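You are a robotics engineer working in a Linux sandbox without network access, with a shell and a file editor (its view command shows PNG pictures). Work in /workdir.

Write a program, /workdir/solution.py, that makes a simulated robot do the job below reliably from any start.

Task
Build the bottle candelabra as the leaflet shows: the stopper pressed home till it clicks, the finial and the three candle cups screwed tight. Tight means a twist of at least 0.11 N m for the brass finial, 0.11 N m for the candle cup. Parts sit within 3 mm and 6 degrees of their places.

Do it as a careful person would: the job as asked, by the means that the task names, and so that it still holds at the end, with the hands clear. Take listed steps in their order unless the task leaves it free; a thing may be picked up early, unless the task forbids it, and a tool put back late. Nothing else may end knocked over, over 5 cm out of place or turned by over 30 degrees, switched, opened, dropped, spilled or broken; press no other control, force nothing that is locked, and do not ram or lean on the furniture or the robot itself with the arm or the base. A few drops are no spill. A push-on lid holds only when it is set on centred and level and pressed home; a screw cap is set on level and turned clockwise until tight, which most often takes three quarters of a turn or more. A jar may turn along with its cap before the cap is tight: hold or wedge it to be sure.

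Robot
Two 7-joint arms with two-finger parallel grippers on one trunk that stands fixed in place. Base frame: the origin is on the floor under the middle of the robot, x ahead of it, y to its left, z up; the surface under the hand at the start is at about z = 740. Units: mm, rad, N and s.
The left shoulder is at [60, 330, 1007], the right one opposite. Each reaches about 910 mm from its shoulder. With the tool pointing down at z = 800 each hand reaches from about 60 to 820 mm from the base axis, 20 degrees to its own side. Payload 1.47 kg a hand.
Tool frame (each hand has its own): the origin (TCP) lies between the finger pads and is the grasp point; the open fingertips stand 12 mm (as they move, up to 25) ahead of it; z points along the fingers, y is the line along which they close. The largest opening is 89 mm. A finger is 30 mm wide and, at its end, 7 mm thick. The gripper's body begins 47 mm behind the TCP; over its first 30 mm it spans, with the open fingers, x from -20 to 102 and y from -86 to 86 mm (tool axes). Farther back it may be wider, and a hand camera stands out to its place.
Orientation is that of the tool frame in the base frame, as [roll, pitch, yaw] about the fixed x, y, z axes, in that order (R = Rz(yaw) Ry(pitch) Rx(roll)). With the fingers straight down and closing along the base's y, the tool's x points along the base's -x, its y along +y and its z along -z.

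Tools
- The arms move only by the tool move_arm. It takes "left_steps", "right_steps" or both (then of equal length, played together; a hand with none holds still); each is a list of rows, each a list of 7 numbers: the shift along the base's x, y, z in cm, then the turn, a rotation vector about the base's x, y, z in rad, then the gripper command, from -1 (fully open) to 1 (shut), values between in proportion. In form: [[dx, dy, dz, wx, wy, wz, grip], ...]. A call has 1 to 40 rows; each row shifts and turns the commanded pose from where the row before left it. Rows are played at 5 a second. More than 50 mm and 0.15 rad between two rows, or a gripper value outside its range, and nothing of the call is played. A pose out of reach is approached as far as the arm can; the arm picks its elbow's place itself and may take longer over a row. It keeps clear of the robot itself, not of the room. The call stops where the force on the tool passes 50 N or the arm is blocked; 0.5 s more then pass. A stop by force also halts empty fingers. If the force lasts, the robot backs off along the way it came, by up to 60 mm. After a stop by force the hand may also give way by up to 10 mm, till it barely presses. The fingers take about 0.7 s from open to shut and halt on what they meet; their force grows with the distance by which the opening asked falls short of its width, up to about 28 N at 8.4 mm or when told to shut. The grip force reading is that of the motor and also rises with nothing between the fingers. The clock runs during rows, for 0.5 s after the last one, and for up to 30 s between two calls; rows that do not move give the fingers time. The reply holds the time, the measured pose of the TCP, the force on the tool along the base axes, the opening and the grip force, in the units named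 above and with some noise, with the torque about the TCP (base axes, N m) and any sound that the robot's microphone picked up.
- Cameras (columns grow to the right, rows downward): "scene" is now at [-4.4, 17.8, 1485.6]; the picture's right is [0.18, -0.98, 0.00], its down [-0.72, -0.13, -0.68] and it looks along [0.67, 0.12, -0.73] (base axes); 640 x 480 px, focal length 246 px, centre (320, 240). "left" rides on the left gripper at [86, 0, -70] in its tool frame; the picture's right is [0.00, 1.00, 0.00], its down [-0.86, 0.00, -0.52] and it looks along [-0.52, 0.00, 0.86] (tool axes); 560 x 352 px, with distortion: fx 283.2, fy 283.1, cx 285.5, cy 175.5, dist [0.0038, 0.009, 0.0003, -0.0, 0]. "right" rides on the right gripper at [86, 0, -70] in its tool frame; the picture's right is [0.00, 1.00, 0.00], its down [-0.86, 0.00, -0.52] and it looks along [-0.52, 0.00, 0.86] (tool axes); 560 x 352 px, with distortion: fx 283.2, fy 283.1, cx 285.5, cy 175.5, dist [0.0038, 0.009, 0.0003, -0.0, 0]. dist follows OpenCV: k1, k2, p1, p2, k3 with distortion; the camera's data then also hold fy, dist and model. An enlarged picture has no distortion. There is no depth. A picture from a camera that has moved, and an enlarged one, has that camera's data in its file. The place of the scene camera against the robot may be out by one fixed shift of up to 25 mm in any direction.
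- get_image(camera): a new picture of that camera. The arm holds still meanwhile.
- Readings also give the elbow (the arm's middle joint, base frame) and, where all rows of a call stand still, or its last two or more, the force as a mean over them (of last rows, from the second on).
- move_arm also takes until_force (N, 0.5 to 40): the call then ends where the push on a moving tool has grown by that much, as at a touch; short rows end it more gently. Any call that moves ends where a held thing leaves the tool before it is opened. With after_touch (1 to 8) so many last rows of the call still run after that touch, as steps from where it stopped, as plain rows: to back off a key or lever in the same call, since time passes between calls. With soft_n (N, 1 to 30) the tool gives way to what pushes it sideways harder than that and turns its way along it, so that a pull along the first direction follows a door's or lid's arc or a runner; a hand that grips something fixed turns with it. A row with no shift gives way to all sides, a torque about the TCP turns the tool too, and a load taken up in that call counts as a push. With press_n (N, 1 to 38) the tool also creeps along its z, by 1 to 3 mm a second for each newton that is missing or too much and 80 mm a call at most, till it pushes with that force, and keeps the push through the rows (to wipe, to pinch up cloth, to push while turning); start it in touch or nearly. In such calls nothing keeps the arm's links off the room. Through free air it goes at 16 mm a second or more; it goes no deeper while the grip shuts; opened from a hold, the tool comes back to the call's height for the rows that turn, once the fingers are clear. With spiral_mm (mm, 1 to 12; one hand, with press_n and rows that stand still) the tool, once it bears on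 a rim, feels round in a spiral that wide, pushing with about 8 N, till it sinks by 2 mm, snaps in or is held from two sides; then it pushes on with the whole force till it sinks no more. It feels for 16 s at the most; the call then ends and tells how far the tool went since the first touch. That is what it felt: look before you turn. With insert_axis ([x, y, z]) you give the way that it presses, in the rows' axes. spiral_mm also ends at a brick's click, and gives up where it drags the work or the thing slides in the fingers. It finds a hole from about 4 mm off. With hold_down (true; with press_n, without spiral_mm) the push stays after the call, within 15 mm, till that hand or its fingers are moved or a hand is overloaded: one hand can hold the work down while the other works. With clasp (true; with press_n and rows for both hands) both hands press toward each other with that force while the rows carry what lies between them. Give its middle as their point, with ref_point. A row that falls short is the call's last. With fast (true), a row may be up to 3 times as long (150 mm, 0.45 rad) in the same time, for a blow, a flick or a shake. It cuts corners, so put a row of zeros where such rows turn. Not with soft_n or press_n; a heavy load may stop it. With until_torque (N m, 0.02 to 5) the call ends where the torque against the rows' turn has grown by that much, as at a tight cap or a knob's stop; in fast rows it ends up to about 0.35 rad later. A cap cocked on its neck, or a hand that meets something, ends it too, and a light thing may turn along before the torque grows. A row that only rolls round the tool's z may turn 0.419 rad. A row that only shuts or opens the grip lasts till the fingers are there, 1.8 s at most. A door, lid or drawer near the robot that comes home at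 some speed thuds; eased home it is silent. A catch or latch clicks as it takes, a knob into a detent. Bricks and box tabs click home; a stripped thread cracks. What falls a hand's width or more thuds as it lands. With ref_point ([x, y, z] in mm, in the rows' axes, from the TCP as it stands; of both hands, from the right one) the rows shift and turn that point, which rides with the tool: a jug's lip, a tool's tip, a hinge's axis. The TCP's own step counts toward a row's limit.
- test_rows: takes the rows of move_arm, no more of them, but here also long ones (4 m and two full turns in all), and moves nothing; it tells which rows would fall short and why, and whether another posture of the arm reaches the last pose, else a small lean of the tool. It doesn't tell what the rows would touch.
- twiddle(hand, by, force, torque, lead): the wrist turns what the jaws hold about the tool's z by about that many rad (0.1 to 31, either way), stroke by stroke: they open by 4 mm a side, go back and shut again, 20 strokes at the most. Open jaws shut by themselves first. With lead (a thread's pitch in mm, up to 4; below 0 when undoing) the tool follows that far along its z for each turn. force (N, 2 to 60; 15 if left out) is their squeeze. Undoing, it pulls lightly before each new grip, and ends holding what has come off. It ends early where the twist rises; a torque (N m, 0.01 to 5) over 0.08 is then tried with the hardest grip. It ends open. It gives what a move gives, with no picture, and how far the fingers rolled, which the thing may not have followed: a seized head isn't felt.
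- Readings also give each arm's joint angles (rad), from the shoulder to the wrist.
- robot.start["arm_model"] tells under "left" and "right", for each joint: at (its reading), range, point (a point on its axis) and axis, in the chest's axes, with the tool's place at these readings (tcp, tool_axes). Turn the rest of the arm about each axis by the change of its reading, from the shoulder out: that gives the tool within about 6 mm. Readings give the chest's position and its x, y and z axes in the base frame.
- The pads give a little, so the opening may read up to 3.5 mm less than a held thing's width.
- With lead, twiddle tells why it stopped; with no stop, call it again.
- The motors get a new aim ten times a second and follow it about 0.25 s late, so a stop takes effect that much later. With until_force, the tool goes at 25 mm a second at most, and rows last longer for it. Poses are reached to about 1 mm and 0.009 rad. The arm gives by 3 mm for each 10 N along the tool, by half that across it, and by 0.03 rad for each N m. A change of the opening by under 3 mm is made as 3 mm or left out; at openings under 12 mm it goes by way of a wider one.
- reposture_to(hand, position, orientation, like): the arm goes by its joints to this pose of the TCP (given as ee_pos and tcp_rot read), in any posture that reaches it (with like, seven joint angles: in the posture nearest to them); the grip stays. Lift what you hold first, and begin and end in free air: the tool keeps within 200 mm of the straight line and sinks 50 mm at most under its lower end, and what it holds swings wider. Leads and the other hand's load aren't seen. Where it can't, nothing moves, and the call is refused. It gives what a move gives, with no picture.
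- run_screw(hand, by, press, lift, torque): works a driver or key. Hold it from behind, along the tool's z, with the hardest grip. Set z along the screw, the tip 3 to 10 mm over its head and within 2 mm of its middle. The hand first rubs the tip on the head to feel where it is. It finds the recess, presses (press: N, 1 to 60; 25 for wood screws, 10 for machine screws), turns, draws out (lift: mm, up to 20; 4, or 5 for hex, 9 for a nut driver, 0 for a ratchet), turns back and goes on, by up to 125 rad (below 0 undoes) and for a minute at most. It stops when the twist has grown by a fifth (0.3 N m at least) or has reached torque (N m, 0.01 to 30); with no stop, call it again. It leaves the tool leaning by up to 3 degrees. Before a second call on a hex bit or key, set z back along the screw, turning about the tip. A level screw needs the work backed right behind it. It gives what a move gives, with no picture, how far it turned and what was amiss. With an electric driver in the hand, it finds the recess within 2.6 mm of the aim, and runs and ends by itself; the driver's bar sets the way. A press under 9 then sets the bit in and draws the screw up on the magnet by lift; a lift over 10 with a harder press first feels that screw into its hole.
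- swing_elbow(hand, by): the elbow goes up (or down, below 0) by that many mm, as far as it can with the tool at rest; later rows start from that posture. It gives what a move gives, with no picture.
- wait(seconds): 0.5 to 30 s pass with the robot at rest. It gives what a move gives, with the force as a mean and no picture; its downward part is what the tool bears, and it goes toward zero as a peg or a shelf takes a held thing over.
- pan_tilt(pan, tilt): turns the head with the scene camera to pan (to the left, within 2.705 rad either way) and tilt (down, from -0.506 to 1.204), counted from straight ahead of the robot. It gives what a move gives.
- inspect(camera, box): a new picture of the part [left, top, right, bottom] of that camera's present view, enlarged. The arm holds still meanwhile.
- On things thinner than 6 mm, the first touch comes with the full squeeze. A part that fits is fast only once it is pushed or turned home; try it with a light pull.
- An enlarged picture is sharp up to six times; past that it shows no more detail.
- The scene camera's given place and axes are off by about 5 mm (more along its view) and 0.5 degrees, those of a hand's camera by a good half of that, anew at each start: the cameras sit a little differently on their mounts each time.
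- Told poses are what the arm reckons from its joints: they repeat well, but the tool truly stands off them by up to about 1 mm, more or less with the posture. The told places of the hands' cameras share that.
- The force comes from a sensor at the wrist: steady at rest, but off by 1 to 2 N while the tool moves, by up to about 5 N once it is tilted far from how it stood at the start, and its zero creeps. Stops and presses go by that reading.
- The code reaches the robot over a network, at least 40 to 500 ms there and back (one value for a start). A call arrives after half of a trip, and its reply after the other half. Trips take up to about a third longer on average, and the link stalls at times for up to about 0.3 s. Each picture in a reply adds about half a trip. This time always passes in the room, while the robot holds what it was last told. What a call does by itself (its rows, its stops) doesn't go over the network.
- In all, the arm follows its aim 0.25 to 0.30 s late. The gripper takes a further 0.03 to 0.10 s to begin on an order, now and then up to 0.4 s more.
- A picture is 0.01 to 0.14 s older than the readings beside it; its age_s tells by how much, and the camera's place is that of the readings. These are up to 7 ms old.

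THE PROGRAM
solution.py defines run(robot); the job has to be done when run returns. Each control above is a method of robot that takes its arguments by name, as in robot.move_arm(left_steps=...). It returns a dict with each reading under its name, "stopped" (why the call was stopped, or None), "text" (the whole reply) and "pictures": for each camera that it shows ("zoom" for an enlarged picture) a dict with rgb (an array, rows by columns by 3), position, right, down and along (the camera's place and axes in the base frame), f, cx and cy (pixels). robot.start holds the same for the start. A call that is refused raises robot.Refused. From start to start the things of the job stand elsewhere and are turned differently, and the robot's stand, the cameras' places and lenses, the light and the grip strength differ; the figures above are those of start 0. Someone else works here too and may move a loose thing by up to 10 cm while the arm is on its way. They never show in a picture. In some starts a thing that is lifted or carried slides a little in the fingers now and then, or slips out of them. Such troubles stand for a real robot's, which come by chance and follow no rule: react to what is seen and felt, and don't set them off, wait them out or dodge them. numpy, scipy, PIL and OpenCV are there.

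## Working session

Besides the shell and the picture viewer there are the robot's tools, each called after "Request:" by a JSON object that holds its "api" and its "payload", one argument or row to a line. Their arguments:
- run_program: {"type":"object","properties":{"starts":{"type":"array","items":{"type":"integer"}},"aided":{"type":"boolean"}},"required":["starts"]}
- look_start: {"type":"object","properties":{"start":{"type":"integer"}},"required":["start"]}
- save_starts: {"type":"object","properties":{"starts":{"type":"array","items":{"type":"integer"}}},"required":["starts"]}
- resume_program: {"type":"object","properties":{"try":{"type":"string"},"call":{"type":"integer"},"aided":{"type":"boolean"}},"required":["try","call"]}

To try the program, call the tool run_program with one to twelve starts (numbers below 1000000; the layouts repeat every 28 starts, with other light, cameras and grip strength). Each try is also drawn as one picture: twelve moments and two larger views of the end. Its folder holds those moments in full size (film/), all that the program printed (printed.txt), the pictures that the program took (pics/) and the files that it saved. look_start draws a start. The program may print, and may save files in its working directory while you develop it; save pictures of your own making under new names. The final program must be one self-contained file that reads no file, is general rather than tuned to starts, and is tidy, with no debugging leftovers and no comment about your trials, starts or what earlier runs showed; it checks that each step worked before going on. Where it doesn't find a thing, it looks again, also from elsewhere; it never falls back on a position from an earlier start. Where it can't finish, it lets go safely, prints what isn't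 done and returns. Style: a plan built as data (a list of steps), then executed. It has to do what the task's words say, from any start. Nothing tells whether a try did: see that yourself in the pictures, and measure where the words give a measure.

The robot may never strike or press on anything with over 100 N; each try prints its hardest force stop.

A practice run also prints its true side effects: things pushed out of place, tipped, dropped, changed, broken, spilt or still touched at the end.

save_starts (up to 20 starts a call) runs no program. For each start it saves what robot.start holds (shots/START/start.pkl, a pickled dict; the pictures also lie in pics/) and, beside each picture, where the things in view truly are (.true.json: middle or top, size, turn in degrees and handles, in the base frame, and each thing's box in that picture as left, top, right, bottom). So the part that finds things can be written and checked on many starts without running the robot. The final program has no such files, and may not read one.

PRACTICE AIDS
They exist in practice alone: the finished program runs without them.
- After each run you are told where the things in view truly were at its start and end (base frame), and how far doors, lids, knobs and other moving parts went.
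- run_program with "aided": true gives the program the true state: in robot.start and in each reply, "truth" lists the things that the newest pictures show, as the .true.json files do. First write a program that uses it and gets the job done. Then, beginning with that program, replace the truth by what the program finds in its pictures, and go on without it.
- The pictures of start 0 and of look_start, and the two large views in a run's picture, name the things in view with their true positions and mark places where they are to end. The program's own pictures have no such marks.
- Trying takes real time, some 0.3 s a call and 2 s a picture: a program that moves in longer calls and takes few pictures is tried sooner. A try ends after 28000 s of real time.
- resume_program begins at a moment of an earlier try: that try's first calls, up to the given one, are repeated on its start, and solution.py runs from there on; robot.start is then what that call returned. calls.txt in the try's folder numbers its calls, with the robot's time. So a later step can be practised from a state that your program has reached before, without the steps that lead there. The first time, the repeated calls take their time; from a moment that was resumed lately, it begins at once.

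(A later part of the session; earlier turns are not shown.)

Request:
{"api": "run_program", "payload": {
  "starts": [21,22,23,24],
  "aided": true
}}

```text
start 21: the program ran to its end; ended at 1249 s after 488 calls; force stops 0; side effects: none; picture: runs/034_start21/film.png
truly, at the start (base frame, mm): small banded bottle middle [710.0, 210.0, 824.0], turned 0.0 degrees; three-armed bracket middle [663.0, 315.0, 775.0], turned -90.0 degrees; drip pan middle [575.0, -65.0, 754.0], turned 0.0 degrees; short red candle middle [725.0, -80.0, 784.0], turned 0.0 degrees; drip pan middle [575.0, -143.0, 754.0], turned 0.0 degrees; short red candle middle [725.0, -145.0, 784.0], turned 0.0 degrees; drip pan middle [575.0, -221.0, 754.0], turned 0.0 degrees; short red candle middle [725.0, -210.0, 784.0], turned 0.0 degrees; brass stopper middle [575.0, 205.0, 779.0], turned 0.0 degrees; brass finial middle [570.0, 135.0, 765.0], turned 0.0 degrees; candle cup middle [647.0, -75.0, 765.0], turned 0.0 degrees; candle cup middle [647.0, -145.0, 765.0], turned 0.0 degrees; candle cup middle [647.0, -215.0, 765.0], turned 0.0 degrees; work board middle [650.0, 70.0, 756.0], turned -90.0 degrees; iron foot middle [685.0, 70.0, 766.0], turned -90.0 degrees
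truly, at the end (base frame, mm): small banded bottle middle [704.0, 210.0, 778.0], turned 120.0 degrees; three-armed bracket middle [663.0, 315.0, 775.0], turned -90.0 degrees; drip pan middle [575.0, -65.0, 754.0], turned 0.0 degrees; short red candle middle [725.0, -80.0, 784.0], turned 0.0 degrees; drip pan middle [575.0, -143.0, 754.0], turned 0.0 degrees; short red candle middle [725.0, -145.0, 784.0], turned 0.0 degrees; drip pan middle [575.0, -221.0, 754.0], turned 0.0 degrees; short red candle middle [725.0, -210.0, 784.0], turned 0.0 degrees; brass stopper middle [575.0, 205.0, 779.0], turned 0.0 degrees; brass finial middle [570.0, 135.0, 765.0], turned 0.0 degrees; candle cup middle [647.0, -75.0, 765.0], turned 0.0 degrees; candle cup middle [647.0, -145.0, 765.0], turned 0.0 degrees; candle cup middle [647.0, -215.0, 765.0], turned 0.0 degrees; tea towel middle [677.0, -489.0, 761.0], its own corners [[565.0, -495.0, 741.0], [656.0, -537.0, 741.0], [805.0, -512.0, 741.0], [662.0, -516.0, 799.0]], 20% lying open; folded yellow t-shirt middle [668.0, 608.0, 771.0], turned -89.0 degrees; folded yellow t-shirt middle [679.0, 601.0, 750.0], turned -91.0 degrees
Trying to set the bottle into the foot: the part slipped out of the fingers.
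Trying to set the bottle into the foot: the bottle does not stand up.
Trying to set the bottle into the foot: the bottle does not stand up.
Trying to set the bottle into the foot: the bottle does not stand up.
Trying to set the bottle into the foot: the bottle does not stand up.
Trying to set the bottle into the foot: the bottle does not stand up.
Not done: set the bottle into the foot; set the stopper into the bottle; press the stopper home; set the bracket on the stopper; start the finial on its thread; screw the finial tight; square the bracket for the pans; set pan 1 on its stud; set pan 2 on its stud; set pan 3 on its stud; start cup 1 on its thread; screw cup 1 tight; start cup 2 on its thread; screw cup 2 tight; start cup 3 on its thread; screw cup 3 tight; square the bracket for the candles; stand candle 1 in its cup; stand candle 2 in its cup; stand candle 3 in its cup; check the candelabra and go clear.

start 22: the program ran to its end; ended at 1637 s after 701 calls; force stops 0; side effects: none; picture: runs/034_start22/film.png
truly, at the start (base frame, mm): small banded bottle middle [710.0, 210.0, 824.0], turned 0.0 degrees; three-armed bracket middle [663.0, 315.0, 775.0], turned -90.0 degrees; drip pan middle [575.0, -65.0, 754.0], turned 0.0 degrees; short red candle middle [725.0, -80.0, 784.0], turned 0.0 degrees; drip pan middle [575.0, -143.0, 754.0], turned 0.0 degrees; short red candle middle [725.0, -145.0, 784.0], turned 0.0 degrees; drip pan middle [575.0, -221.0, 754.0], turned 0.0 degrees; short red candle middle [725.0, -210.0, 784.0], turned 0.0 degrees; brass stopper middle [575.0, 205.0, 779.0], turned 0.0 degrees; brass finial middle [570.0, 135.0, 765.0], turned 0.0 degrees; candle cup middle [647.0, -75.0, 765.0], turned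 0.0 degrees; candle cup middle [647.0, -145.0, 765.0], turned 0.0 degrees; candle cup middle [647.0, -215.0, 765.0], turned 0.0 degrees; work board middle [650.0, 70.0, 756.0], turned -90.0 degrees; iron foot middle [685.0, 70.0, 766.0], turned -90.0 degrees
truly, at the end (base frame, mm): small banded bottle middle [686.0, 70.0, 834.0], turned -16.0 degrees; three-armed bracket middle [672.0, 155.0, 767.0], turned -104.0 degrees; drip pan middle [575.0, -65.0, 754.0], turned 0.0 degrees; short red candle middle [725.0, -80.0, 784.0], turned 0.0 degrees; drip pan middle [575.0, -143.0, 754.0], turned 0.0 degrees; short red candle middle [725.0, -145.0, 784.0], turned 0.0 degrees; drip pan middle [575.0, -221.0, 754.0], turned 0.0 degrees; short red candle middle [725.0, -210.0, 784.0], turned 0.0 degrees; brass stopper middle [686.0, 70.0, 915.0], turned 43.0 degrees; brass finial middle [675.0, 255.0, 765.0], turned -77.0 degrees; candle cup middle [647.0, -75.0, 765.0], turned 0.0 degrees; candle cup middle [647.0, -145.0, 765.0], turned 0.0 degrees; candle cup middle [647.0, -215.0, 765.0], turned 0.0 degrees; tea towel middle [677.0, -489.0, 761.0], its own corners [[565.0, -495.0, 741.0], [656.0, -537.0, 741.0], [805.0, -512.0, 741.0], [662.0, -516.0, 799.0]], 20% lying open; folded yellow t-shirt middle [668.0, 608.0, 771.0], turned -89.0 degrees; folded yellow t-shirt middle [679.0, 601.0, 750.0], turned -91.0 degrees
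Trying to set the bottle into the foot: the part slipped out of the fingers.
Trying to set the stopper into the bottle: the part slipped out of the fingers.
Trying to set the stopper into the bottle: the part slipped out of the fingers.
Trying to set the bracket on the stopper: the part slipped out of the fingers.
Trying to set the bracket on the stopper: the bracket does not stand up.
Trying to set the bracket on the stopper: the bracket does not stand up.
Trying to set the bracket on the stopper: the bracket does not stand up.
Trying to set the bracket on the stopper: the bracket does not stand up.
Trying to set the bracket on the stopper: the bracket does not stand up.
Not done: set the bracket on the stopper; start the finial on its thread; screw the finial tight; square the bracket for the pans; set pan 1 on its stud; set pan 2 on its stud; set pan 3 on its stud; start cup 1 on its thread; screw cup 1 tight; start cup 2 on its thread; screw cup 2 tight; start cup 3 on its thread; screw cup 3 tight; square the bracket for the candles; stand candle 1 in its cup; stand candle 2 in its cup; stand candle 3 in its cup; check the candelabra and go clear.

start 23: the program ran to its end; ended at 1270 s after 465 calls; force stops 0; side effects: candle bottle is still touched; candle arms was dropped, not set down; candle finial was dropped, not set down; candle stopper was dropped, not set down; picture: runs/034_start23/film.png
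truly, at the start (base frame, mm): small banded bottle middle [710.0, 210.0, 824.0], turned 0.0 degrees; three-armed bracket middle [663.0, 315.0, 775.0], turned -90.0 degrees; drip pan middle [575.0, -65.0, 754.0], turned 0.0 degrees; short red candle middle [725.0, -80.0, 784.0], turned 0.0 degrees; drip pan middle [575.0, -143.0, 754.0], turned 0.0 degrees; short red candle middle [725.0, -145.0, 784.0], turned 0.0 degrees; drip pan middle [575.0, -221.0, 754.0], turned 0.0 degrees; short red candle middle [725.0, -210.0, 784.0], turned 0.0 degrees; brass stopper middle [575.0, 205.0, 779.0], turned 0.0 degrees; brass finial middle [570.0, 135.0, 765.0], turned 0.0 degrees; candle cup middle [647.0, -75.0, 765.0], turned 0.0 degrees; candle cup middle [647.0, -145.0, 765.0], turned 0.0 degrees; candle cup middle [647.0, -215.0, 765.0], turned 0.0 degrees; work board middle [650.0, 70.0, 756.0], turned -90.0 degrees; iron foot middle [685.0, 70.0, 766.0], turned -90.0 degrees
truly, at the end (base frame, mm): small banded bottle middle [686.0, 70.0, 834.0], turned -13.0 degrees; three-armed bracket middle [704.0, 71.0, 939.0], turned -90.0 degrees; drip pan middle [575.0, -65.0, 754.0], turned 0.0 degrees; short red candle middle [725.0, -80.0, 784.0], turned 0.0 degrees; drip pan middle [575.0, -143.0, 754.0], turned 0.0 degrees; short red candle middle [725.0, -145.0, 784.0], turned 0.0 degrees; short red candle middle [725.0, -210.0, 784.0], turned 0.0 degrees; brass stopper middle [686.0, 70.0, 915.0], turned -11.0 degrees; brass finial middle [686.0, 70.0, 958.0], turned -74.0 degrees; candle cup middle [647.0, -75.0, 765.0], turned 0.0 degrees; candle cup middle [647.0, -145.0, 765.0], turned 0.0 degrees; candle cup middle [647.0, -215.0, 765.0], turned 0.0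 degrees; iron foot middle [685.0, 70.0, 766.0], turned -90.0 degrees; work board middle [650.0, 70.0, 756.0], turned -90.0 degrees; green fabric paint middle [930.0, -120.0, 779.0], turned -90.0 degrees; candelabra leaflet middle [1043.0, 134.0, 873.0], turned -92.0 degrees
Trying to set the stopper into the bottle: the part slipped out of the fingers.
Trying to set the stopper into the bottle: the stopper is not where it was seen.
Trying to set the stopper into the bottle: the part slipped out of the fingers.
Trying to set the bracket on the stopper: the part slipped out of the fingers.
Trying to set the bracket on the stopper: the part slipped out of the fingers.
Trying to start the finial on its thread: the part slipped out of the fingers.

start 24: the program ran to its end; ended at 358 s after 141 calls; force stops 0; side effects: candle stopper is still touched; picture: runs/034_start24/film.png
truly, at the start (base frame, mm): small banded bottle middle [710.0, 210.0, 824.0], turned 0.0 degrees; three-armed bracket middle [663.0, 315.0, 775.0], turned -90.0 degrees; drip pan middle [575.0, -65.0, 754.0], turned 0.0 degrees; short red candle middle [725.0, -80.0, 784.0], turned 0.0 degrees; drip pan middle [575.0, -143.0, 754.0], turned 0.0 degrees; short red candle middle [725.0, -145.0, 784.0], turned 0.0 degrees; drip pan middle [575.0, -221.0, 754.0], turned 0.0 degrees; short red candle middle [725.0, -210.0, 784.0], turned 0.0 degrees; brass stopper middle [575.0, 205.0, 779.0], turned 0.0 degrees; brass finial middle [570.0, 135.0, 765.0], turned 0.0 degrees; candle cup middle [647.0, -75.0, 765.0], turned 0.0 degrees; candle cup middle [647.0, -145.0, 765.0], turned 0.0 degrees; candle cup middle [647.0, -215.0, 765.0], turned 0.0 degrees; work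 board middle [650.0, 70.0, 756.0], turned -90.0 degrees; iron foot middle [685.0, 70.0, 766.0], turned -90.0 degrees
truly, at the end (base frame, mm): small banded bottle middle [685.0, 69.0, 834.0], turned -15.0 degrees; three-armed bracket middle [663.0, 315.0, 775.0], turned -90.0 degrees; drip pan middle [575.0, -65.0, 754.0], turned 0.0 degrees; short red candle middle [725.0, -80.0, 784.0], turned 0.0 degrees; drip pan middle [575.0, -143.0, 754.0], turned 0.0 degrees; short red candle middle [725.0, -145.0, 784.0], turned 0.0 degrees; drip pan middle [575.0, -221.0, 754.0], turned 0.0 degrees; short red candle middle [725.0, -210.0, 784.0], turned 0.0 degrees; brass stopper middle [563.0, 29.0, 813.0], turned 62.0 degrees; brass finial middle [570.0, 135.0, 765.0], turned 0.0 degrees; candle cup middle [647.0, -75.0, 765.0], turned 0.0 degrees; candle cup middle [647.0, -145.0, 765.0], turned 0.0 degrees; candle cup middle [647.0, -215.0, 765.0], turned 0.0 degrees; work board middle [650.0, 70.0, 756.0], turned -90.0 degrees; iron foot middle [685.0, 70.0, 766.0], turned -90.0 degrees; folded yellow t-shirt middle [668.0, 608.0, 771.0], turned -89.0 degrees
Trying to set the bottle into the foot: the part slipped out of the fingers.
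Trying to set the stopper into the bottle: the part slipped out of the fingers.
Trying to set the stopper into the bottle: there is no room for the stopper.
Trying to set the stopper into the bottle: there is no room for the stopper.
Trying to set the stopper into the bottle: there is no room for the stopper.
Trying to set the stopper into the bottle: there is no room for the stopper.
Trying to set the stopper into the bottle: there is no room for the stopper.
Going clear: there is no room for the stopper.
Going clear: there is no room for the stopper.
Going clear: there is no room for the stopper.
Not done: set the stopper into the bottle; press the stopper home; set the bracket on the stopper; start the finial on its thread; screw the finial tight; square the bracket for the pans; set pan 1 on its stud; set pan 2 on its stud; set pan 3 on its stud; start cup 1 on its thread; screw cup 1 tight; start cup 2 on its thread; screw cup 2 tight; start cup 3 on its thread; screw cup 3 tight; square the bracket for the candles; stand candle 1 in its cup; stand candle 2 in its cup; stand candle 3 in its cup; check the candelabra and go clear.
```

View /workdir/runs/034_start21/film.png

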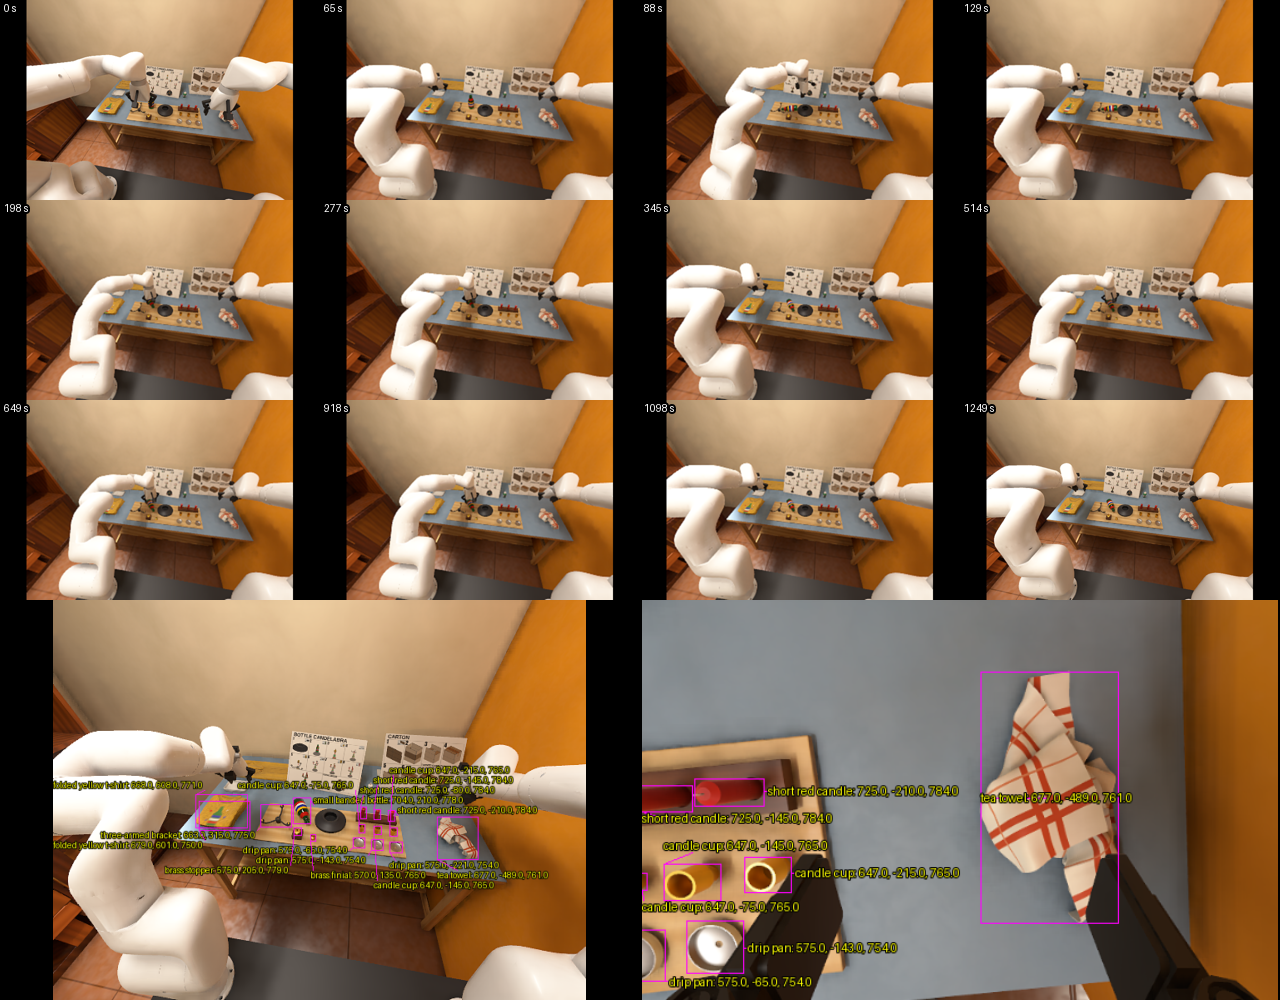

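```bash
cd /workdir && cat dev/lg.sh; cut -c1-230 runs/034_start21/log.txt | sed 's/||.*//' | grep -v "reposture\|swing_elbow" | sed -n '30,110p'
```

```text
#!/bin/bash
# lg.sh run from to [all]
sed -E 's/ \|\| E=/ E=/; s/ tool=\[[^]]*\]//; s/ T=\[[^]]*\]//g; s/\(the readings.*measured one//' /workdir/runs/$1/log.txt | awk -v a="$2" -v b="$3" '/^== /{s=$2} s>=a && s<=b' | grep -v -E "look_round|settle|^      [A-Z]+ m=0.(8|9).* lean=[0-9] " | if [ -z "$4" ]; then sed -E 's/ E=.*//' | grep -v -E "reposture_to"; else cat; fi | cut -c1-${W:-190}
#29 [76] _play l1 p=[709.4 209.9 955.0] e=[-0.1 0.3 -0.0] az=-47.6/-48 t=0.1 F=[-0.4 0.0 0.3] T=[-0.01 -0.06 0.00] w=50.8   
#30 [79] _play l10 p=[709.0 209.6 904.9] e=[-0.5 0.0 -0.1] az=-47.6/-48 t=0.0 F=[-0.3 0.1 0.0] T=[-0.02 -0.04 0.01] w=50.8   
   L3 pick_up BOTTLE m=0.90 p=[709.0 210.2 748.7] d=[-0.3 0.4 0.1] lean=0.2 yaw=0.0 tool=[-0.4 -0.4 156.2] | true [710 210] z[749 899] yaw 0.0 tilt 0
#32 [82] _play l1 p=[709.0 209.5 905.0] e=[-0.5 -0.1 -0.0] az=-47.7/-48 t=0.0 F=[-0.3 0.1 0.3] T=[-0.01 -0.04 0.02] w=26.4   
#33 [84] _play l3 p=[709.4 208.8 954.6] e=[-0.1 -0.8 -0.4] az=-47.7/-48 t=0.0 F=[-0.3 0.0 -1.5] T=[0.00 -0.04 0.01] w=26.4   | true [710 209] z[798 949] yaw 0.0 tilt 0 
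   DROP in row 4 of 8 at [667.5 97.1 958.1]
#34 [86] _play l7 p=[667.0 96.9 952.0] e=[-0.5 -0.2 -0.1] az=-59.4/-60 t=0.2 F=[-0.1 -0.1 -0.1] T=[-0.01 -0.02 0.01] w=34.0   | true [661 218] z[736 821] yaw 12.0 tilt 94 
#35 [88] _play l2 p=[667.0 96.7 951.9] e=[-0.5 -0.4 -0.2] az=-59.4/-60 t=0.2 F=[-0.2 0.0 0.0] T=[0.00 -0.04 0.00] w=0.0   | true [661 218] z[736 821] yaw 12.0 tilt 94 
   MISHAP the part slipped out of the fingers
#36 [90] _play l1 p=[667.0 96.7 951.9] e=[-0.5 -0.4 -0.2] az=-59.4/-60 t=0.2 F=[-0.4 -0.1 0.2] T=[0.00 -0.06 0.00] w=24.1   
#37 [93] _play l14 p=[679.5 469.6 960.1] e=[-0.5 -0.4 0.1] az=13.1/13 t=25.0 F=[-0.6 0.3 0.1] T=[-0.04 -0.05 -0.02] w=24.1   
#39 [99] _play l15 p=[623.1 62.1 988.2] e=[0.5 0.4 -0.2] az=7.4/7 t=41.9 F=[-0.4 0.9 0.4] T=[-0.10 0.01 -0.08] w=88.8   
   L4 look_over BOTTLE m=0.22 FAIL p=[681.5 69.4 758.8] d=[-2.7 -0.2 -0.2] lean=0.3 yaw=0.0 tool=[-109.4 1.6 210.1] | true [661 218] z[736 821] yaw 12.0 tilt 94
#41 [106] _play l10 p=[646.6 119.2 987.7] e=[0.1 0.3 -0.7] az=-52.7/-53 t=42.2 F=[-1.1 0.8 0.8] T=[-0.02 -0.06 0.04] w=88.8   
   L5 look_over BOTTLE m=0.24 FAIL p=[682.8 71.7 759.0] d=[-1.4 2.1 0.0] lean=0.2 yaw=0.0 tool=[-109.4 1.2 209.5] | true [661 218] z[736 821] yaw 12.0 tilt 94
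#44 [114] _play l11 p=[680.3 470.5 960.3] e=[0.3 0.5 0.3] az=12.9/13 t=24.6 F=[-0.4 0.4 0.0] T=[-0.05 -0.04 -0.02] w=88.8   
#46 [116] _play l1 p=[679.9 470.2 960.0] e=[0.0 -0.1 -0.2] az=13.2/13 t=25.0 F=[-0.6 0.3 -0.4] T=[-0.03 -0.08 -0.02] w=88.8   
#51 [123] _play r1 p=[680.2 -399.8 960.1] e=[0.3 0.2 0.4] az=-5.9/-6 t=24.8 F=[0.4 0.0 -0.4] T=[0.03 0.04 -0.03] w=88.8   
#56 [163] _play l10 p=[601.4 205.2 886.8] e=[-0.2 0.6 -1.0] az=13.2/13 t=42.2 F=[-0.5 0.6 0.1] T=[-0.08 -0.04 -0.06] w=88.8   
   L6 look_over BOTTLE m=0.90 p=[674.8 144.8 780.4] d=[-1.0 -0.5 0.5] lean=93.6 yaw=-78.3 tool=[-28.7 75.7 117.5] | true [661 218] z[736 821] yaw 12.0 tilt 94
   SURVEY (S8) cpu 68
      PAN m=1.00 p=[574.7 -64.7 748.6] lean=0 yaw=-0 | true [575 -65] z[749 760] yaw 0.0 tilt 0
      CUP m=1.00 p=[645.9 -214.2 748.3] lean=0 yaw=-0 | true [647 -215] z[749 782] yaw 0.0 tilt 0
      PAN m=0.99 p=[574.6 -142.6 748.6] lean=0 yaw=0 | true [575 -143] z[749 760] yaw 0.0 tilt 0
      CUP m=0.99 p=[646.2 -74.6 748.4] lean=1 yaw=-0 | true [647 -75] z[749 782] yaw 0.0 tilt 0
      CUP m=0.99 p=[646.0 -144.6 748.4] lean=0 yaw=-0 | true [647 -145] z[749 782] yaw 0.0 tilt 0
      STOPPER m=0.95 p=[574.8 205.4 748.4] lean=1 yaw=-0 | true [575 205] z[751 807] yaw 0.0 tilt 0
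      CANDLE m=0.95 p=[722.9 -145.3 748.2] lean=1 yaw=-0 | true [725 -145] z[749 819] yaw 0.0 tilt 0
      BRACKET m=0.95 p=[645.0 315.6 756.6] lean=0 yaw=-0 | true [645 315] z[756 794] yaw -90.0 tilt 0
      CANDLE m=0.95 p=[723.0 -80.0 748.3] lean=0 yaw=0 | true [725 -80] z[749 819] yaw 0.0 tilt 0
      CANDLE m=0.92 p=[722.5 -209.3 748.4] lean=0 yaw=0 | true [725 -210] z[749 819] yaw 0.0 tilt 0
      FINIAL m=0.89 p=[569.6 135.1 748.5] lean=0 yaw=0 | true [570 135] z[749 781] yaw 0.0 tilt 0
      PAN m=0.85 p=[574.4 -220.7 746.4] lean=0 yaw=0 | true [575 -221] z[749 760] yaw 0.0 tilt 0
      BOTTLE m=0.90 p=[674.8 144.8 782.9] lean=94 yaw=-78 | true [661 218] z[736 821] yaw 12.0 tilt 94
#58 [172] _play l17 p=[660.8 219.6 838.4] e=[-0.1 0.1 -0.3] az=100.5/101 t=0.0 F=[-0.3 0.2 -0.2] T=[-0.04 -0.03 0.01] w=82.8   
   L7 pick_up BOTTLE m=0.90 p=[674.4 143.6 782.7] d=[-0.4 -1.2 -0.2] lean=94.1 yaw=-78.6 tool=[-77.2 -0.4 55.7] | true [661 218] z[736 821] yaw 12.0 tilt 94
#60 [175] _play l1 p=[661.0 218.7 837.2] e=[0.3 0.6 -0.6] az=100.5/100 t=0.0 F=[-0.4 -0.1 0.0] T=[0.01 -0.07 0.01] w=82.8   
#61 [176] _play l1 p=[660.2 217.5 837.5] e=[-0.5 -0.6 -0.3] az=100.0/100 t=0.0 F=[-0.6 0.2 -0.1] T=[-0.03 -0.08 0.00] w=82.8   
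#62 [178] _play l1 p=[660.3 218.5 837.7] e=[-0.4 0.4 -0.1] az=100.5/100 t=0.0 F=[-0.4 0.2 -0.4] T=[-0.03 -0.07 0.01] w=82.8   
#63 [179] _play l1 p=[661.8 217.4 837.7] e=[1.1 -0.7 -0.1] az=100.5/100 t=0.0 F=[-0.4 -0.1 -0.1] T=[0.01 -0.07 0.01] w=82.8   
#64 [182] _play l10 p=[660.4 218.3 787.7] e=[-0.3 0.2 -0.1] az=100.5/100 t=0.1 F=[-0.3 0.2 0.3] T=[-0.05 -0.05 0.01] w=82.8   
   L8 pick_up BOTTLE m=0.92 p=[674.5 143.5 782.4] d=[0.0 -0.1 -0.3] lean=94.1 yaw=-78.6 tool=[-76.1 0.2 5.2] | true [661 218] z[736 821] yaw 12.0 tilt 94
#66 [184] _play l1 p=[660.5 218.7 788.1] e=[-0.2 0.6 0.3] az=100.5/100 t=0.1 F=[-0.5 0.0 -0.2] T=[0.00 -0.08 0.00] w=57.8   
#67 [186] _play l3 p=[659.7 219.0 837.8] e=[-1.0 0.9 -0.0] az=100.5/100 t=0.2 F=[-0.2 0.0 -1.9] T=[0.02 -0.03 0.00] w=57.8   | true [660 219] z[786 870] yaw 12.0 tilt 94 
   L9 fetch BOTTLE m=0.86 p=[673.8 144.2 832.3] d=[0.2 0.4 0.3] lean=94.0 yaw=-78.5 tool=[-76.1 0.3 5.3] | true [660 219] z[786 871] yaw 12.0 tilt 94
#69 [198] _play l40 p=[703.7 209.8 834.2] e=[-0.9 0.2 0.4] az=-150.3/-151 t=4.3 F=[-0.9 -0.1 -1.6] T=[-0.01 -0.10 0.00] w=57.8   | true [704 210] z[788 861] yaw 120.0 tilt 90 
#70 [200] _play l3 p=[703.7 210.4 815.0] e=[-0.9 0.8 0.2] az=-150.2/-151 t=4.3 F=[-0.5 0.0 -1.9] T=[-0.01 -0.05 0.00] w=57.8   | true [704 211] z[768 842] yaw 120.0 tilt 90 
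#72 [205] _play l14 p=[705.3 209.4 788.4] e=[0.7 -0.2 -0.4] az=-150.4/-151 t=4.2 F=[-0.6 -0.3 -1.6] T=[0.03 -0.07 -0.01] w=57.8   | true [706 210] z[742 816] yaw 120.0 tilt 90 
#73 [206] _play l1 p=[705.3 209.4 788.7] e=[0.7 -0.2 -0.1] az=-150.4/-151 t=4.2 F=[-0.4 -0.1 -0.1] T=[0.00 -0.07 0.00] w=70.0   
#74 [210] _play l11 p=[704.7 208.4 837.7] e=[0.7 -0.4 -0.4] az=-149.9/-150 t=0.4 F=[-0.4 -0.4 -0.2] T=[0.05 -0.06 0.00] w=82.8   
   L10 pick_up BOTTLE m=0.94 p=[769.0 250.0 776.4] d=[-1.8 3.0 -1.2] lean=89.9 yaw=143.1 tool=[-76.9 3.9 60.8] | true [704 213] z[743 813] yaw 120.0 tilt 90
#76 [212] _play l1 p=[702.4 211.5 836.8] e=[0.3 -0.4 -0.1] az=-149.9/-150 t=0.4 F=[-0.6 -0.5 0.0] T=[0.06 -0.08 0.01] w=82.8   
#77 [213] _play l1 p=[702.3 212.0 836.7] e=[0.2 0.1 -0.2] az=-150.4/-150 t=-0.2 F=[-0.5 0.2 -0.1] T=[-0.02 -0.09 0.01] w=82.8   
#78 [216] _play l10 p=[701.5 211.9 787.0] e=[-0.6 0.0 0.1] az=-150.4/-150 t=-0.2 F=[-0.4 0.1 0.1] T=[-0.01 -0.06 0.00] w=82.8   
   L11 pick_up BOTTLE m=0.90 p=[769.1 249.9 776.4] d=[0.1 -0.0 0.0] lean=89.9 yaw=163.4 tool=[-77.5 -0.3 10.9] | true [704 213] z[743 813] yaw 120.0 tilt 90
#80 [220] _play l1 p=[701.5 211.9 787.2] e=[-0.6 0.0 0.3] az=-150.4/-150 t=-0.2 F=[-0.5 -0.2 0.2] T=[0.02 -0.08 0.00] w=57.8   
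#81 [221] _play l3 p=[701.6 211.3 836.4] e=[-0.5 -0.6 -0.5] az=-150.4/-150 t=-0.1 F=[-0.4 -0.1 -1.6] T=[-0.01 -0.03 0.00] w=57.8   | true [704 213] z[791 863] yaw 119.0 tilt 89 
   L12 fetch BOTTLE m=0.87 p=[769.2 249.5 824.8] d=[0.1 0.1 -0.7] lean=89.3 yaw=-161.3 tool=[-77.7 -0.2 11.7] | true [704 213] z[791 863] yaw 119.0 tilt 89
#83 [228] _play l4 p=[702.6 208.4 814.0] e=[0.0 -0.2 -0.7] az=-150.4/-151 t=-0.5 F=[-0.4 -0.1 -1.9] T=[-0.01 -0.04 0.01] w=57.8   | true [704 210] z[769 840] yaw 119.0 tilt 90 
#84 [231] _play l13 p=[702.1 208.3 788.1] e=[-0.5 -0.3 -0.6] az=-150.4/-151 t=-0.5 F=[-0.5 -0.3 -1.7] T=[0.02 -0.05 0.01] w=57.8   | true [704 210] z[743 814] yaw 119.0 tilt 90 
#85 [233] _play l1 p=[702.6 207.9 788.7] e=[0.0 -0.7 0.0] az=-150.9/-151 t=-0.5 F=[-0.5 -0.2 0.1] T=[0.03 -0.09 0.01] w=69.6   
#86 [236] _play l9 p=[703.1 208.5 838.1] e=[0.4 -0.2 0.2] az=-150.9/-151 t=-0.1 F=[-0.7 -0.1 0.0] T=[0.01 -0.12 0.00] w=82.8   
   L13 pick_up BOTTLE m=0.94 p=[771.3 243.1 776.4] d=[1.5 -3.5 -0.6] lean=89.9 yaw=169.1 tool=[-76.3 -2.7 61.8] | true [706 206] z[741 815] yaw 120.0 tilt 90
#88 [238] _play l1 p=[703.8 204.9 837.3] e=[-0.4 -0.3 0.3] az=-150.9/-151 t=-0.1 F=[-0.4 -0.2 -0.2] T=[0.02 -0.06 0.01] w=82.8   
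#89 [239] _play l1 p=[704.3 205.6 836.5] e=[0.1 0.4 -0.5] az=-150.4/-151 t=0.4 F=[-0.6 0.0 0.0] T=[-0.01 -0.08 0.00] w=82.8   
#90 [240] _play l1 p=[704.3 204.8 837.6] e=[0.1 -0.4 0.6] az=-150.4/-151 t=-0.3 F=[-0.6 -0.1 0.0] T=[0.02 -0.10 0.00] w=82.8   
#91 [241] _play l1 p=[704.2 205.8 836.8] e=[-0.0 0.6 -0.2] az=-150.9/-151 t=-0.1 F=[-0.4 -0.3 0.0] T=[0.04 -0.06 0.01] w=82.8   
#92 [244] _play l10 p=[703.7 204.8 786.9] e=[-0.5 -0.4 -0.1] az=-150.4/-151 t=0.2 F=[-0.4 -0.2 0.1] T=[0.03 -0.05 0.01] w=82.8   
   L14 pick_up BOTTLE m=0.89 p=[771.0 243.1 776.4] d=[-0.3 0.0 -0.0] lean=89.9 yaw=169.5 tool=[-77.5 -0.1 10.2] | true [706 206] z[741 815] yaw 120.0 tilt 90
#94 [248] _play l1 p=[703.9 204.4 787.2] e=[-0.3 -0.8 0.2] az=-150.4/-151 t=0.3 F=[-0.3 0.1 0.2] T=[-0.01 -0.05 0.02] w=57.8   
#95 [249] _play l3 p=[704.2 205.0 836.7] e=[-0.0 -0.2 -0.3] az=-150.4/-151 t=0.3 F=[-0.2 -0.3 -1.9] T=[0.01 0.00 0.01] w=57.8   | true [706 206] z[789 865] yaw 119.0 tilt 90 
   L15 fetch BOTTLE m=0.84 p=[771.5 243.0 825.8] d=[0.1 -0.7 -0.2] lean=89.7 yaw=173.6 tool=[-77.3 -0.2 10.5] | true [706 206] z[790 865] yaw 119.0 tilt 90
#97 [255] _play l4 p=[703.1 208.1 814.0] e=[0.0 -0.7 -0.6] az=-150.4/-151 t=0.3 F=[-0.4 -0.1 -2.1] T=[0.00 -0.03 0.01] w=57.8   | true [705 209] z[767 843] yaw 119.0 tilt 90 
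#98 [258] _play l13 p=[703.2 208.0 788.3] e=[0.1 -0.8 -0.3] az=-150.4/-151 t=0.3 F=[-0.6 -0.1 -1.7] T=[-0.02 -0.05 0.01] w=57.8   | true [705 209] z[741 817] yaw 119.0 tilt 90 
#99 [260] _play l1 p=[703.3 208.2 788.8] e=[0.2 -0.6 0.2] az=-150.4/-151 t=0.3 F=[-0.2 -0.2 0.0] T=[0.02 -0.03 0.01] w=70.0   
#100 [263] _play l9 p=[703.3 208.0 838.2] e=[0.0 -0.2 0.0] az=-150.4/-151 t=0.5 F=[-0.5 0.0 -0.3] T=[0.00 -0.06 0.02] w=82.8   
   L16 pick_up BOTTLE m=0.94 p=[768.2 249.0 776.5] d=[-2.2 3.0 -0.9] lean=89.9 yaw=151.6 tool=[-77.3 3.4 61.1] | true [703 212] z[743 814] yaw 120.0 tilt 90
#102 [265] _play l1 p=[701.4 210.3 836.5] e=[0.1 -0.5 -0.6] az=-149.8/-150 t=0.1 F=[-0.2 -0.3 0.0] T=[0.04 -0.02 0.00] w=82.8   
#103 [266] _play l1 p=[701.1 211.1 838.1] e=[-0.2 0.3 1.0] az=-150.4/-150 t=0.1 F=[-0.6 0.0 0.0] T=[0.01 -0.09 0.00] w=82.8   
#104 [267] _play l1 p=[701.0 211.0 836.8] e=[-0.3 0.2 -0.3] az=-150.4/-150 t=0.1 F=[-0.5 -0.2 -0.1] T=[0.03 -0.08 0.01] w=82.8   
#105 [268] _play l1 p=[701.1 209.9 836.9] e=[-0.2 -0.9 -0.2] az=-150.4/-150 t=0.1 F=[-0.1 0.0 -0.3] T=[-0.01 -0.02 0.00] w=82.8   
```

```bash
cd /workdir && W=200 dev/lg.sh 034_start22 3 5 | grep -v "_play\|swing_elbow" | head -70
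```

```text
== 3 set the stopper into the bottle (call 80, t 188)
   L12 pick_up STOPPER m=0.93 p=[574.4 205.2 750.8] d=[2.5 1.9 0.2] lean=0.4 yaw=-0.1 | true [575 205] z[751 807] yaw 0.0 tilt 0
   L13 pick_up STOPPER m=0.93 p=[574.9 205.6 750.8] d=[0.6 0.4 0.0] lean=0.5 yaw=-0.2 | true [575 205] z[751 807] yaw 0.0 tilt 0
   DROP in row 4 of 10 at [661.5 104.8 976.3]
   MISHAP the part slipped out of the fingers
   L14 look_over STOPPER m=0.45 FAIL p=[682.9 70.0 885.4] d=[-1.5 -0.8 -1.6] lean=0.1 yaw=0.0 | true [650 187] z[737 794] yaw 140.0 tilt 71
   L15 look_over STOPPER m=0.45 FAIL p=[683.6 72.2 880.9] d=[-0.7 1.4 -6.1] lean=0.2 yaw=-0.0 | true [650 187] z[737 794] yaw 140.0 tilt 71
   L16 look_over PAN m=0.95 p=[574.1 -220.9 748.6] d=[-0.1 -0.6 -0.1] lean=0.0 yaw=0.1 | true [575 -221] z[749 760] yaw 0.0 tilt 0
   L17 look_over STOPPER m=0.31 FAIL p=[654.6 184.4 739.3] d=[13.4 -2.8 -11.7] lean=12.3 yaw=0.3 | true [650 187] z[737 794] yaw 140.0 tilt 71
   L18 look_over STOPPER m=0.93 p=[670.2 202.5 755.4] d=[0.2 0.5 -0.3] lean=70.1 yaw=-137.6 | true [650 187] z[737 794] yaw 140.0 tilt 71
   SURVEY (S12) cpu 74
      CANDLE m=1.00 p=[723.0 -79.5 748.2] lean=0 yaw=-0 | true [725 -80] z[749 819] yaw 0.0 tilt 0
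      STOPPER m=0.93 p=[670.2 202.5 755.3] lean=70 yaw=-138 | true [650 187] z[737 794] yaw 140.0 tilt 71
   L19 pick_up STOPPER m=0.94 p=[670.0 203.2 755.8] d=[-0.2 0.7 0.5] lean=70.8 yaw=-136.9 | true [650 187] z[737 794] yaw 140.0 tilt 71
   L20 pick_up STOPPER m=0.90 p=[670.1 203.5 755.5] d=[0.1 0.3 -0.3] lean=70.8 yaw=-136.8 | true [650 187] z[737 794] yaw 140.0 tilt 71
   L21 fetch STOPPER m=0.92 p=[669.7 203.0 805.6] d=[-0.0 -0.2 0.2] lean=70.8 yaw=-136.9 | true [650 187] z[787 844] yaw 140.0 tilt 71
   L22 pick_up STOPPER m=0.92 p=[701.7 261.3 755.8] d=[1.0 -0.1 0.1] lean=71.3 yaw=-160.5 | true [676 254] z[737 793] yaw 114.0 tilt 71
   L23 pick_up STOPPER m=0.91 p=[701.7 260.9 755.2] d=[0.1 -0.4 -0.6] lean=71.3 yaw=-160.6 | true [676 254] z[737 793] yaw 114.0 tilt 71
   L24 fetch STOPPER m=0.90 p=[701.6 261.1 806.2] d=[-0.0 0.5 0.3] lean=71.5 yaw=-160.1 | true [676 254] z[788 844] yaw 114.0 tilt 71
   L25 pick_up STOPPER m=0.87 p=[569.3 74.2 748.6] d=[-1.5 -0.2 -0.0] lean=0.4 yaw=15.0 | true [569 74] z[749 805] yaw -50.0 tilt 0
   L26 pick_up STOPPER m=0.92 p=[569.1 74.4 748.9] d=[-0.1 0.2 0.3] lean=0.4 yaw=14.9 | true [569 74] z[749 805] yaw -50.0 tilt 0
   DROP in row 8 of 10 at [668.3 98.1 969.5]
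   MISHAP the part slipped out of the fingers
   L27 look_over STOPPER m=0.43 FAIL p=[684.8 70.0 888.9] d=[0.4 -0.8 1.9] lean=0.2 yaw=0.0 | true [643 215] z[739 792] yaw 138.0 tilt 71
   L28 look_over STOPPER m=0.45 FAIL p=[683.4 71.4 881.1] d=[-0.9 0.6 -5.9] lean=0.1 yaw=-0.0 | true [643 215] z[739 792] yaw 138.0 tilt 71
   L29 look_over PAN m=0.96 p=[574.1 -220.5 748.5] d=[-0.1 0.1 -0.1] lean=0.1 yaw=-0.0 | true [575 -221] z[749 760] yaw 0.0 tilt 0
   L30 look_over STOPPER m=0.30 FAIL p=[644.8 214.0 737.7] d=[10.1 -3.4 -13.2] lean=8.2 yaw=0.4 | true [643 215] z[739 792] yaw 138.0 tilt 71
   L31 look_over STOPPER m=0.91 p=[645.7 189.3 755.8] d=[0.1 2.2 0.6] lean=70.8 yaw=102.5 | true [643 215] z[739 792] yaw 138.0 tilt 71
   SURVEY (S16) cpu 83
      STOPPER m=0.91 p=[645.7 189.3 755.4] lean=71 yaw=102 | true [643 215] z[739 792] yaw 138.0 tilt 71
   L32 pick_up STOPPER m=0.87 p=[647.3 189.4 756.0] d=[1.6 0.1 0.6] lean=71.0 yaw=103.2 | true [643 215] z[739 792] yaw 138.0 tilt 71
   L33 pick_up STOPPER m=0.86 p=[647.0 189.1 755.8] d=[-0.3 -0.3 -0.2] lean=71.1 yaw=103.2 | true [643 215] z[739 792] yaw 138.0 tilt 71
   L34 fetch STOPPER m=0.84 p=[646.5 189.7 805.4] d=[-0.7 0.5 0.0] lean=71.4 yaw=103.3 | true [643 216] z[788 842] yaw 139.0 tilt 71
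   L35 pick_up STOPPER m=0.91 p=[568.4 31.2 748.5] d=[-1.7 1.2 -0.1] lean=0.5 yaw=-8.6 | true [569 31] z[749 805] yaw 5.0 tilt 0
   L36 pick_up STOPPER m=0.90 p=[568.9 31.4 748.6] d=[0.5 0.1 0.1] lean=0.4 yaw=-8.7 | true [569 31] z[749 805] yaw 5.0 tilt 0
   L37 line_up STOPPER m=0.94 p=[666.6 97.9 922.1] d=[-0.5 -0.4 0.2] lean=0.5 yaw=29.3 | true [667 97] z[922 978] yaw 43.0 tilt 0
   L38 line_up BOTTLE m=0.78 p=[684.6 71.2 759.3] d=[0.3 0.4 0.3] lean=0.3 yaw=-0.0 | true [685 71] z[759 909] yaw -16.0 tilt 0
   L39 set_on STOPPER m=0.93 p=[685.1 71.2 888.2] d=[-0.4 -1.3 -0.5] lean=0.3 yaw=29.8 | true [685 71] z[888 944] yaw 42.0 tilt 0
== 4 press the stopper home (call 229, t 602)
   L40 press_home STOPPER m=0.94 p=[684.9 70.9 888.1] d=[0.5 0.1 -0.4] lean=0.4 yaw=0.0 | true [685 71] z[888 944] yaw 42.0 tilt 0
== 5 set the bracket on the stopper (call 245, t 621)
   L41 pick_up BRACKET m=0.94 p=[644.5 315.9 756.1] d=[1.2 3.3 -0.4] lean=0.4 yaw=0.3 | true [645 315] z[756 794] yaw -90.0 tilt 0
   L42 pick_up BRACKET m=0.85 p=[644.8 315.9 756.0] d=[0.3 -0.0 -0.0] lean=0.4 yaw=0.3 | true [645 315] z[756 794] yaw -90.0 tilt 0
   DROP in row 6 of 12 at [649.9 137.3 984.0]
   MISHAP the part slipped out of the fingers
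   L43 look_over BRACKET m=0.26 FAIL p=[683.5 69.7 921.5] d=[-0.9 -1.1 0.7] lean=0.0 yaw=25.0 | true [655 159] z[748 786] yaw -104.0 tilt 0
   L44 look_over BRACKET m=0.27 FAIL p=[683.5 70.3 917.6] d=[-0.9 -0.5 -3.2] lean=0.0 yaw=29.6 | true [655 159] z[748 786] yaw -104.0 tilt 0
   L45 look_over BRACKET m=0.95 p=[654.8 157.4 747.6] d=[3.9 -0.6 -9.1] lean=0.8 yaw=106.3 | true [655 159] z[748 786] yaw -104.0 tilt 0
   L46 look_over PAN m=0.94 p=[573.8 -221.0 748.4] d=[-0.5 -0.3 -0.1] lean=0.1 yaw=0.1 | true [575 -221] z[749 760] yaw 0.0 tilt 0
   SURVEY (S20) cpu 32
   L47 pick_up FINIAL m=0.93 p=[570.1 135.6 748.6] d=[1.5 2.4 0.2] lean=0.2 yaw=0.0 | true [570 135] z[749 781] yaw 0.0 tilt 0
   L48 pick_up FINIAL m=0.88 p=[570.0 135.0 748.5] d=[-0.1 -0.6 -0.1] lean=0.5 yaw=0.0 | true [570 135] z[749 781] yaw 0.0 tilt 0
   L49 fetch FINIAL m=0.90 p=[555.1 172.6 797.6] d=[0.3 0.3 -0.2] lean=0.5 yaw=0.0 | true [555 172] z[799 831] yaw 1.0 tilt 0
   L50 pick_up FINIAL m=0.97 p=[675.0 254.9 748.7] d=[-0.1 -0.4 0.1] lean=0.3 yaw=81.5 | true [675 255] z[749 781] yaw 82.0 tilt 0
   L51 pick_up FINIAL m=0.96 p=[674.9 255.2 748.5] d=[-0.1 0.3 -0.2] lean=0.4 yaw=81.5 | true [675 255] z[749 781] yaw 82.0 tilt 0
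   L52 fetch FINIAL m=0.91 p=[674.7 255.4 798.0] d=[-0.2 -0.2 -0.0] lean=0.4 yaw=81.5 | true [676 255] z[799 831] yaw 82.0 tilt 0
   L53 pick_up FINIAL m=0.97 p=[674.4 255.1 748.8] d=[0.4 -0.2 0.2] lean=0.3 yaw=98.3 | true [675 255] z[749 781] yaw 99.0 tilt 0
   L54 pick_up FINIAL m=0.93 p=[674.5 255.3 748.5] d=[0.1 0.2 -0.4] lean=0.4 yaw=98.3 | true [675 255] z[749 781] yaw 99.0 tilt 0
   L55 fetch FINIAL m=0.90 p=[674.6 255.3 797.7] d=[-0.3 0.5 -0.1] lean=0.5 yaw=98.3 | true [675 255] z[799 831] yaw 99.0 tilt 0
   L56 pick_up FINIAL m=0.97 p=[674.9 255.0 748.7] d=[0.1 -0.3 0.1] lean=0.3 yaw=115.4 | true [675 255] z[749 781] yaw 118.0 tilt 0
   L57 pick_up FINIAL m=0.92 p=[675.1 255.4 748.3] d=[0.3 0.4 -0.3] lean=0.4 yaw=115.4 | true [675 255] z[749 781] yaw 118.0 tilt 0
   L58 fetch FINIAL m=0.90 p=[674.9 255.3 797.8] d=[-0.2 -0.3 -0.2] lean=0.5 yaw=115.4 | true [675 255] z[799 831] yaw 118.0 tilt 0
   L59 pick_up FINIAL m=0.94 p=[674.6 255.4 748.8] d=[0.1 -0.3 0.2] lean=0.3 yaw=132.5 | true [675 256] z[749 781] yaw 135.0 tilt 0
   L60 pick_up FINIAL m=0.92 p=[675.1 255.7 748.5] d=[0.4 0.3 -0.3] lean=0.4 yaw=132.5 | true [675 256] z[749 781] yaw 135.0 tilt 0
   L61 fetch FINIAL m=0.88 p=[674.5 256.2 798.4] d=[-0.2 0.5 -0.1] lean=0.4 yaw=132.5 | true [675 256] z[799 831] yaw 135.0 tilt 0
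   MISHAP the bracket does not stand up
   L62 look_over BRACKET m=0.27 FAIL p=[682.9 71.3 921.8] d=[-1.5 0.5 1.0] lean=0.0 yaw=60.4 | true [655 159] z[748 786] yaw -104.0 tilt 0
   L63 look_over BRACKET m=0.26 FAIL p=[683.5 71.2 920.6] d=[-0.9 0.5 -0.2] lean=0.0 yaw=35.1 | true [655 159] z[748 786] yaw -104.0 tilt 0
   L64 look_over BRACKET m=0.94 p=[653.8 158.4 747.6] d=[1.2 0.7 -5.3] lean=0.9 yaw=106.3 | true [655 159] z[748 786] yaw -104.0 tilt 0
   L65 look_over FINIAL m=0.90 p=[675.2 255.4 747.9] d=[3.7 0.4 -0.4] lean=0.5 yaw=-0.0 | true [676 256] z[749 781] yaw 155.0 tilt 0
```

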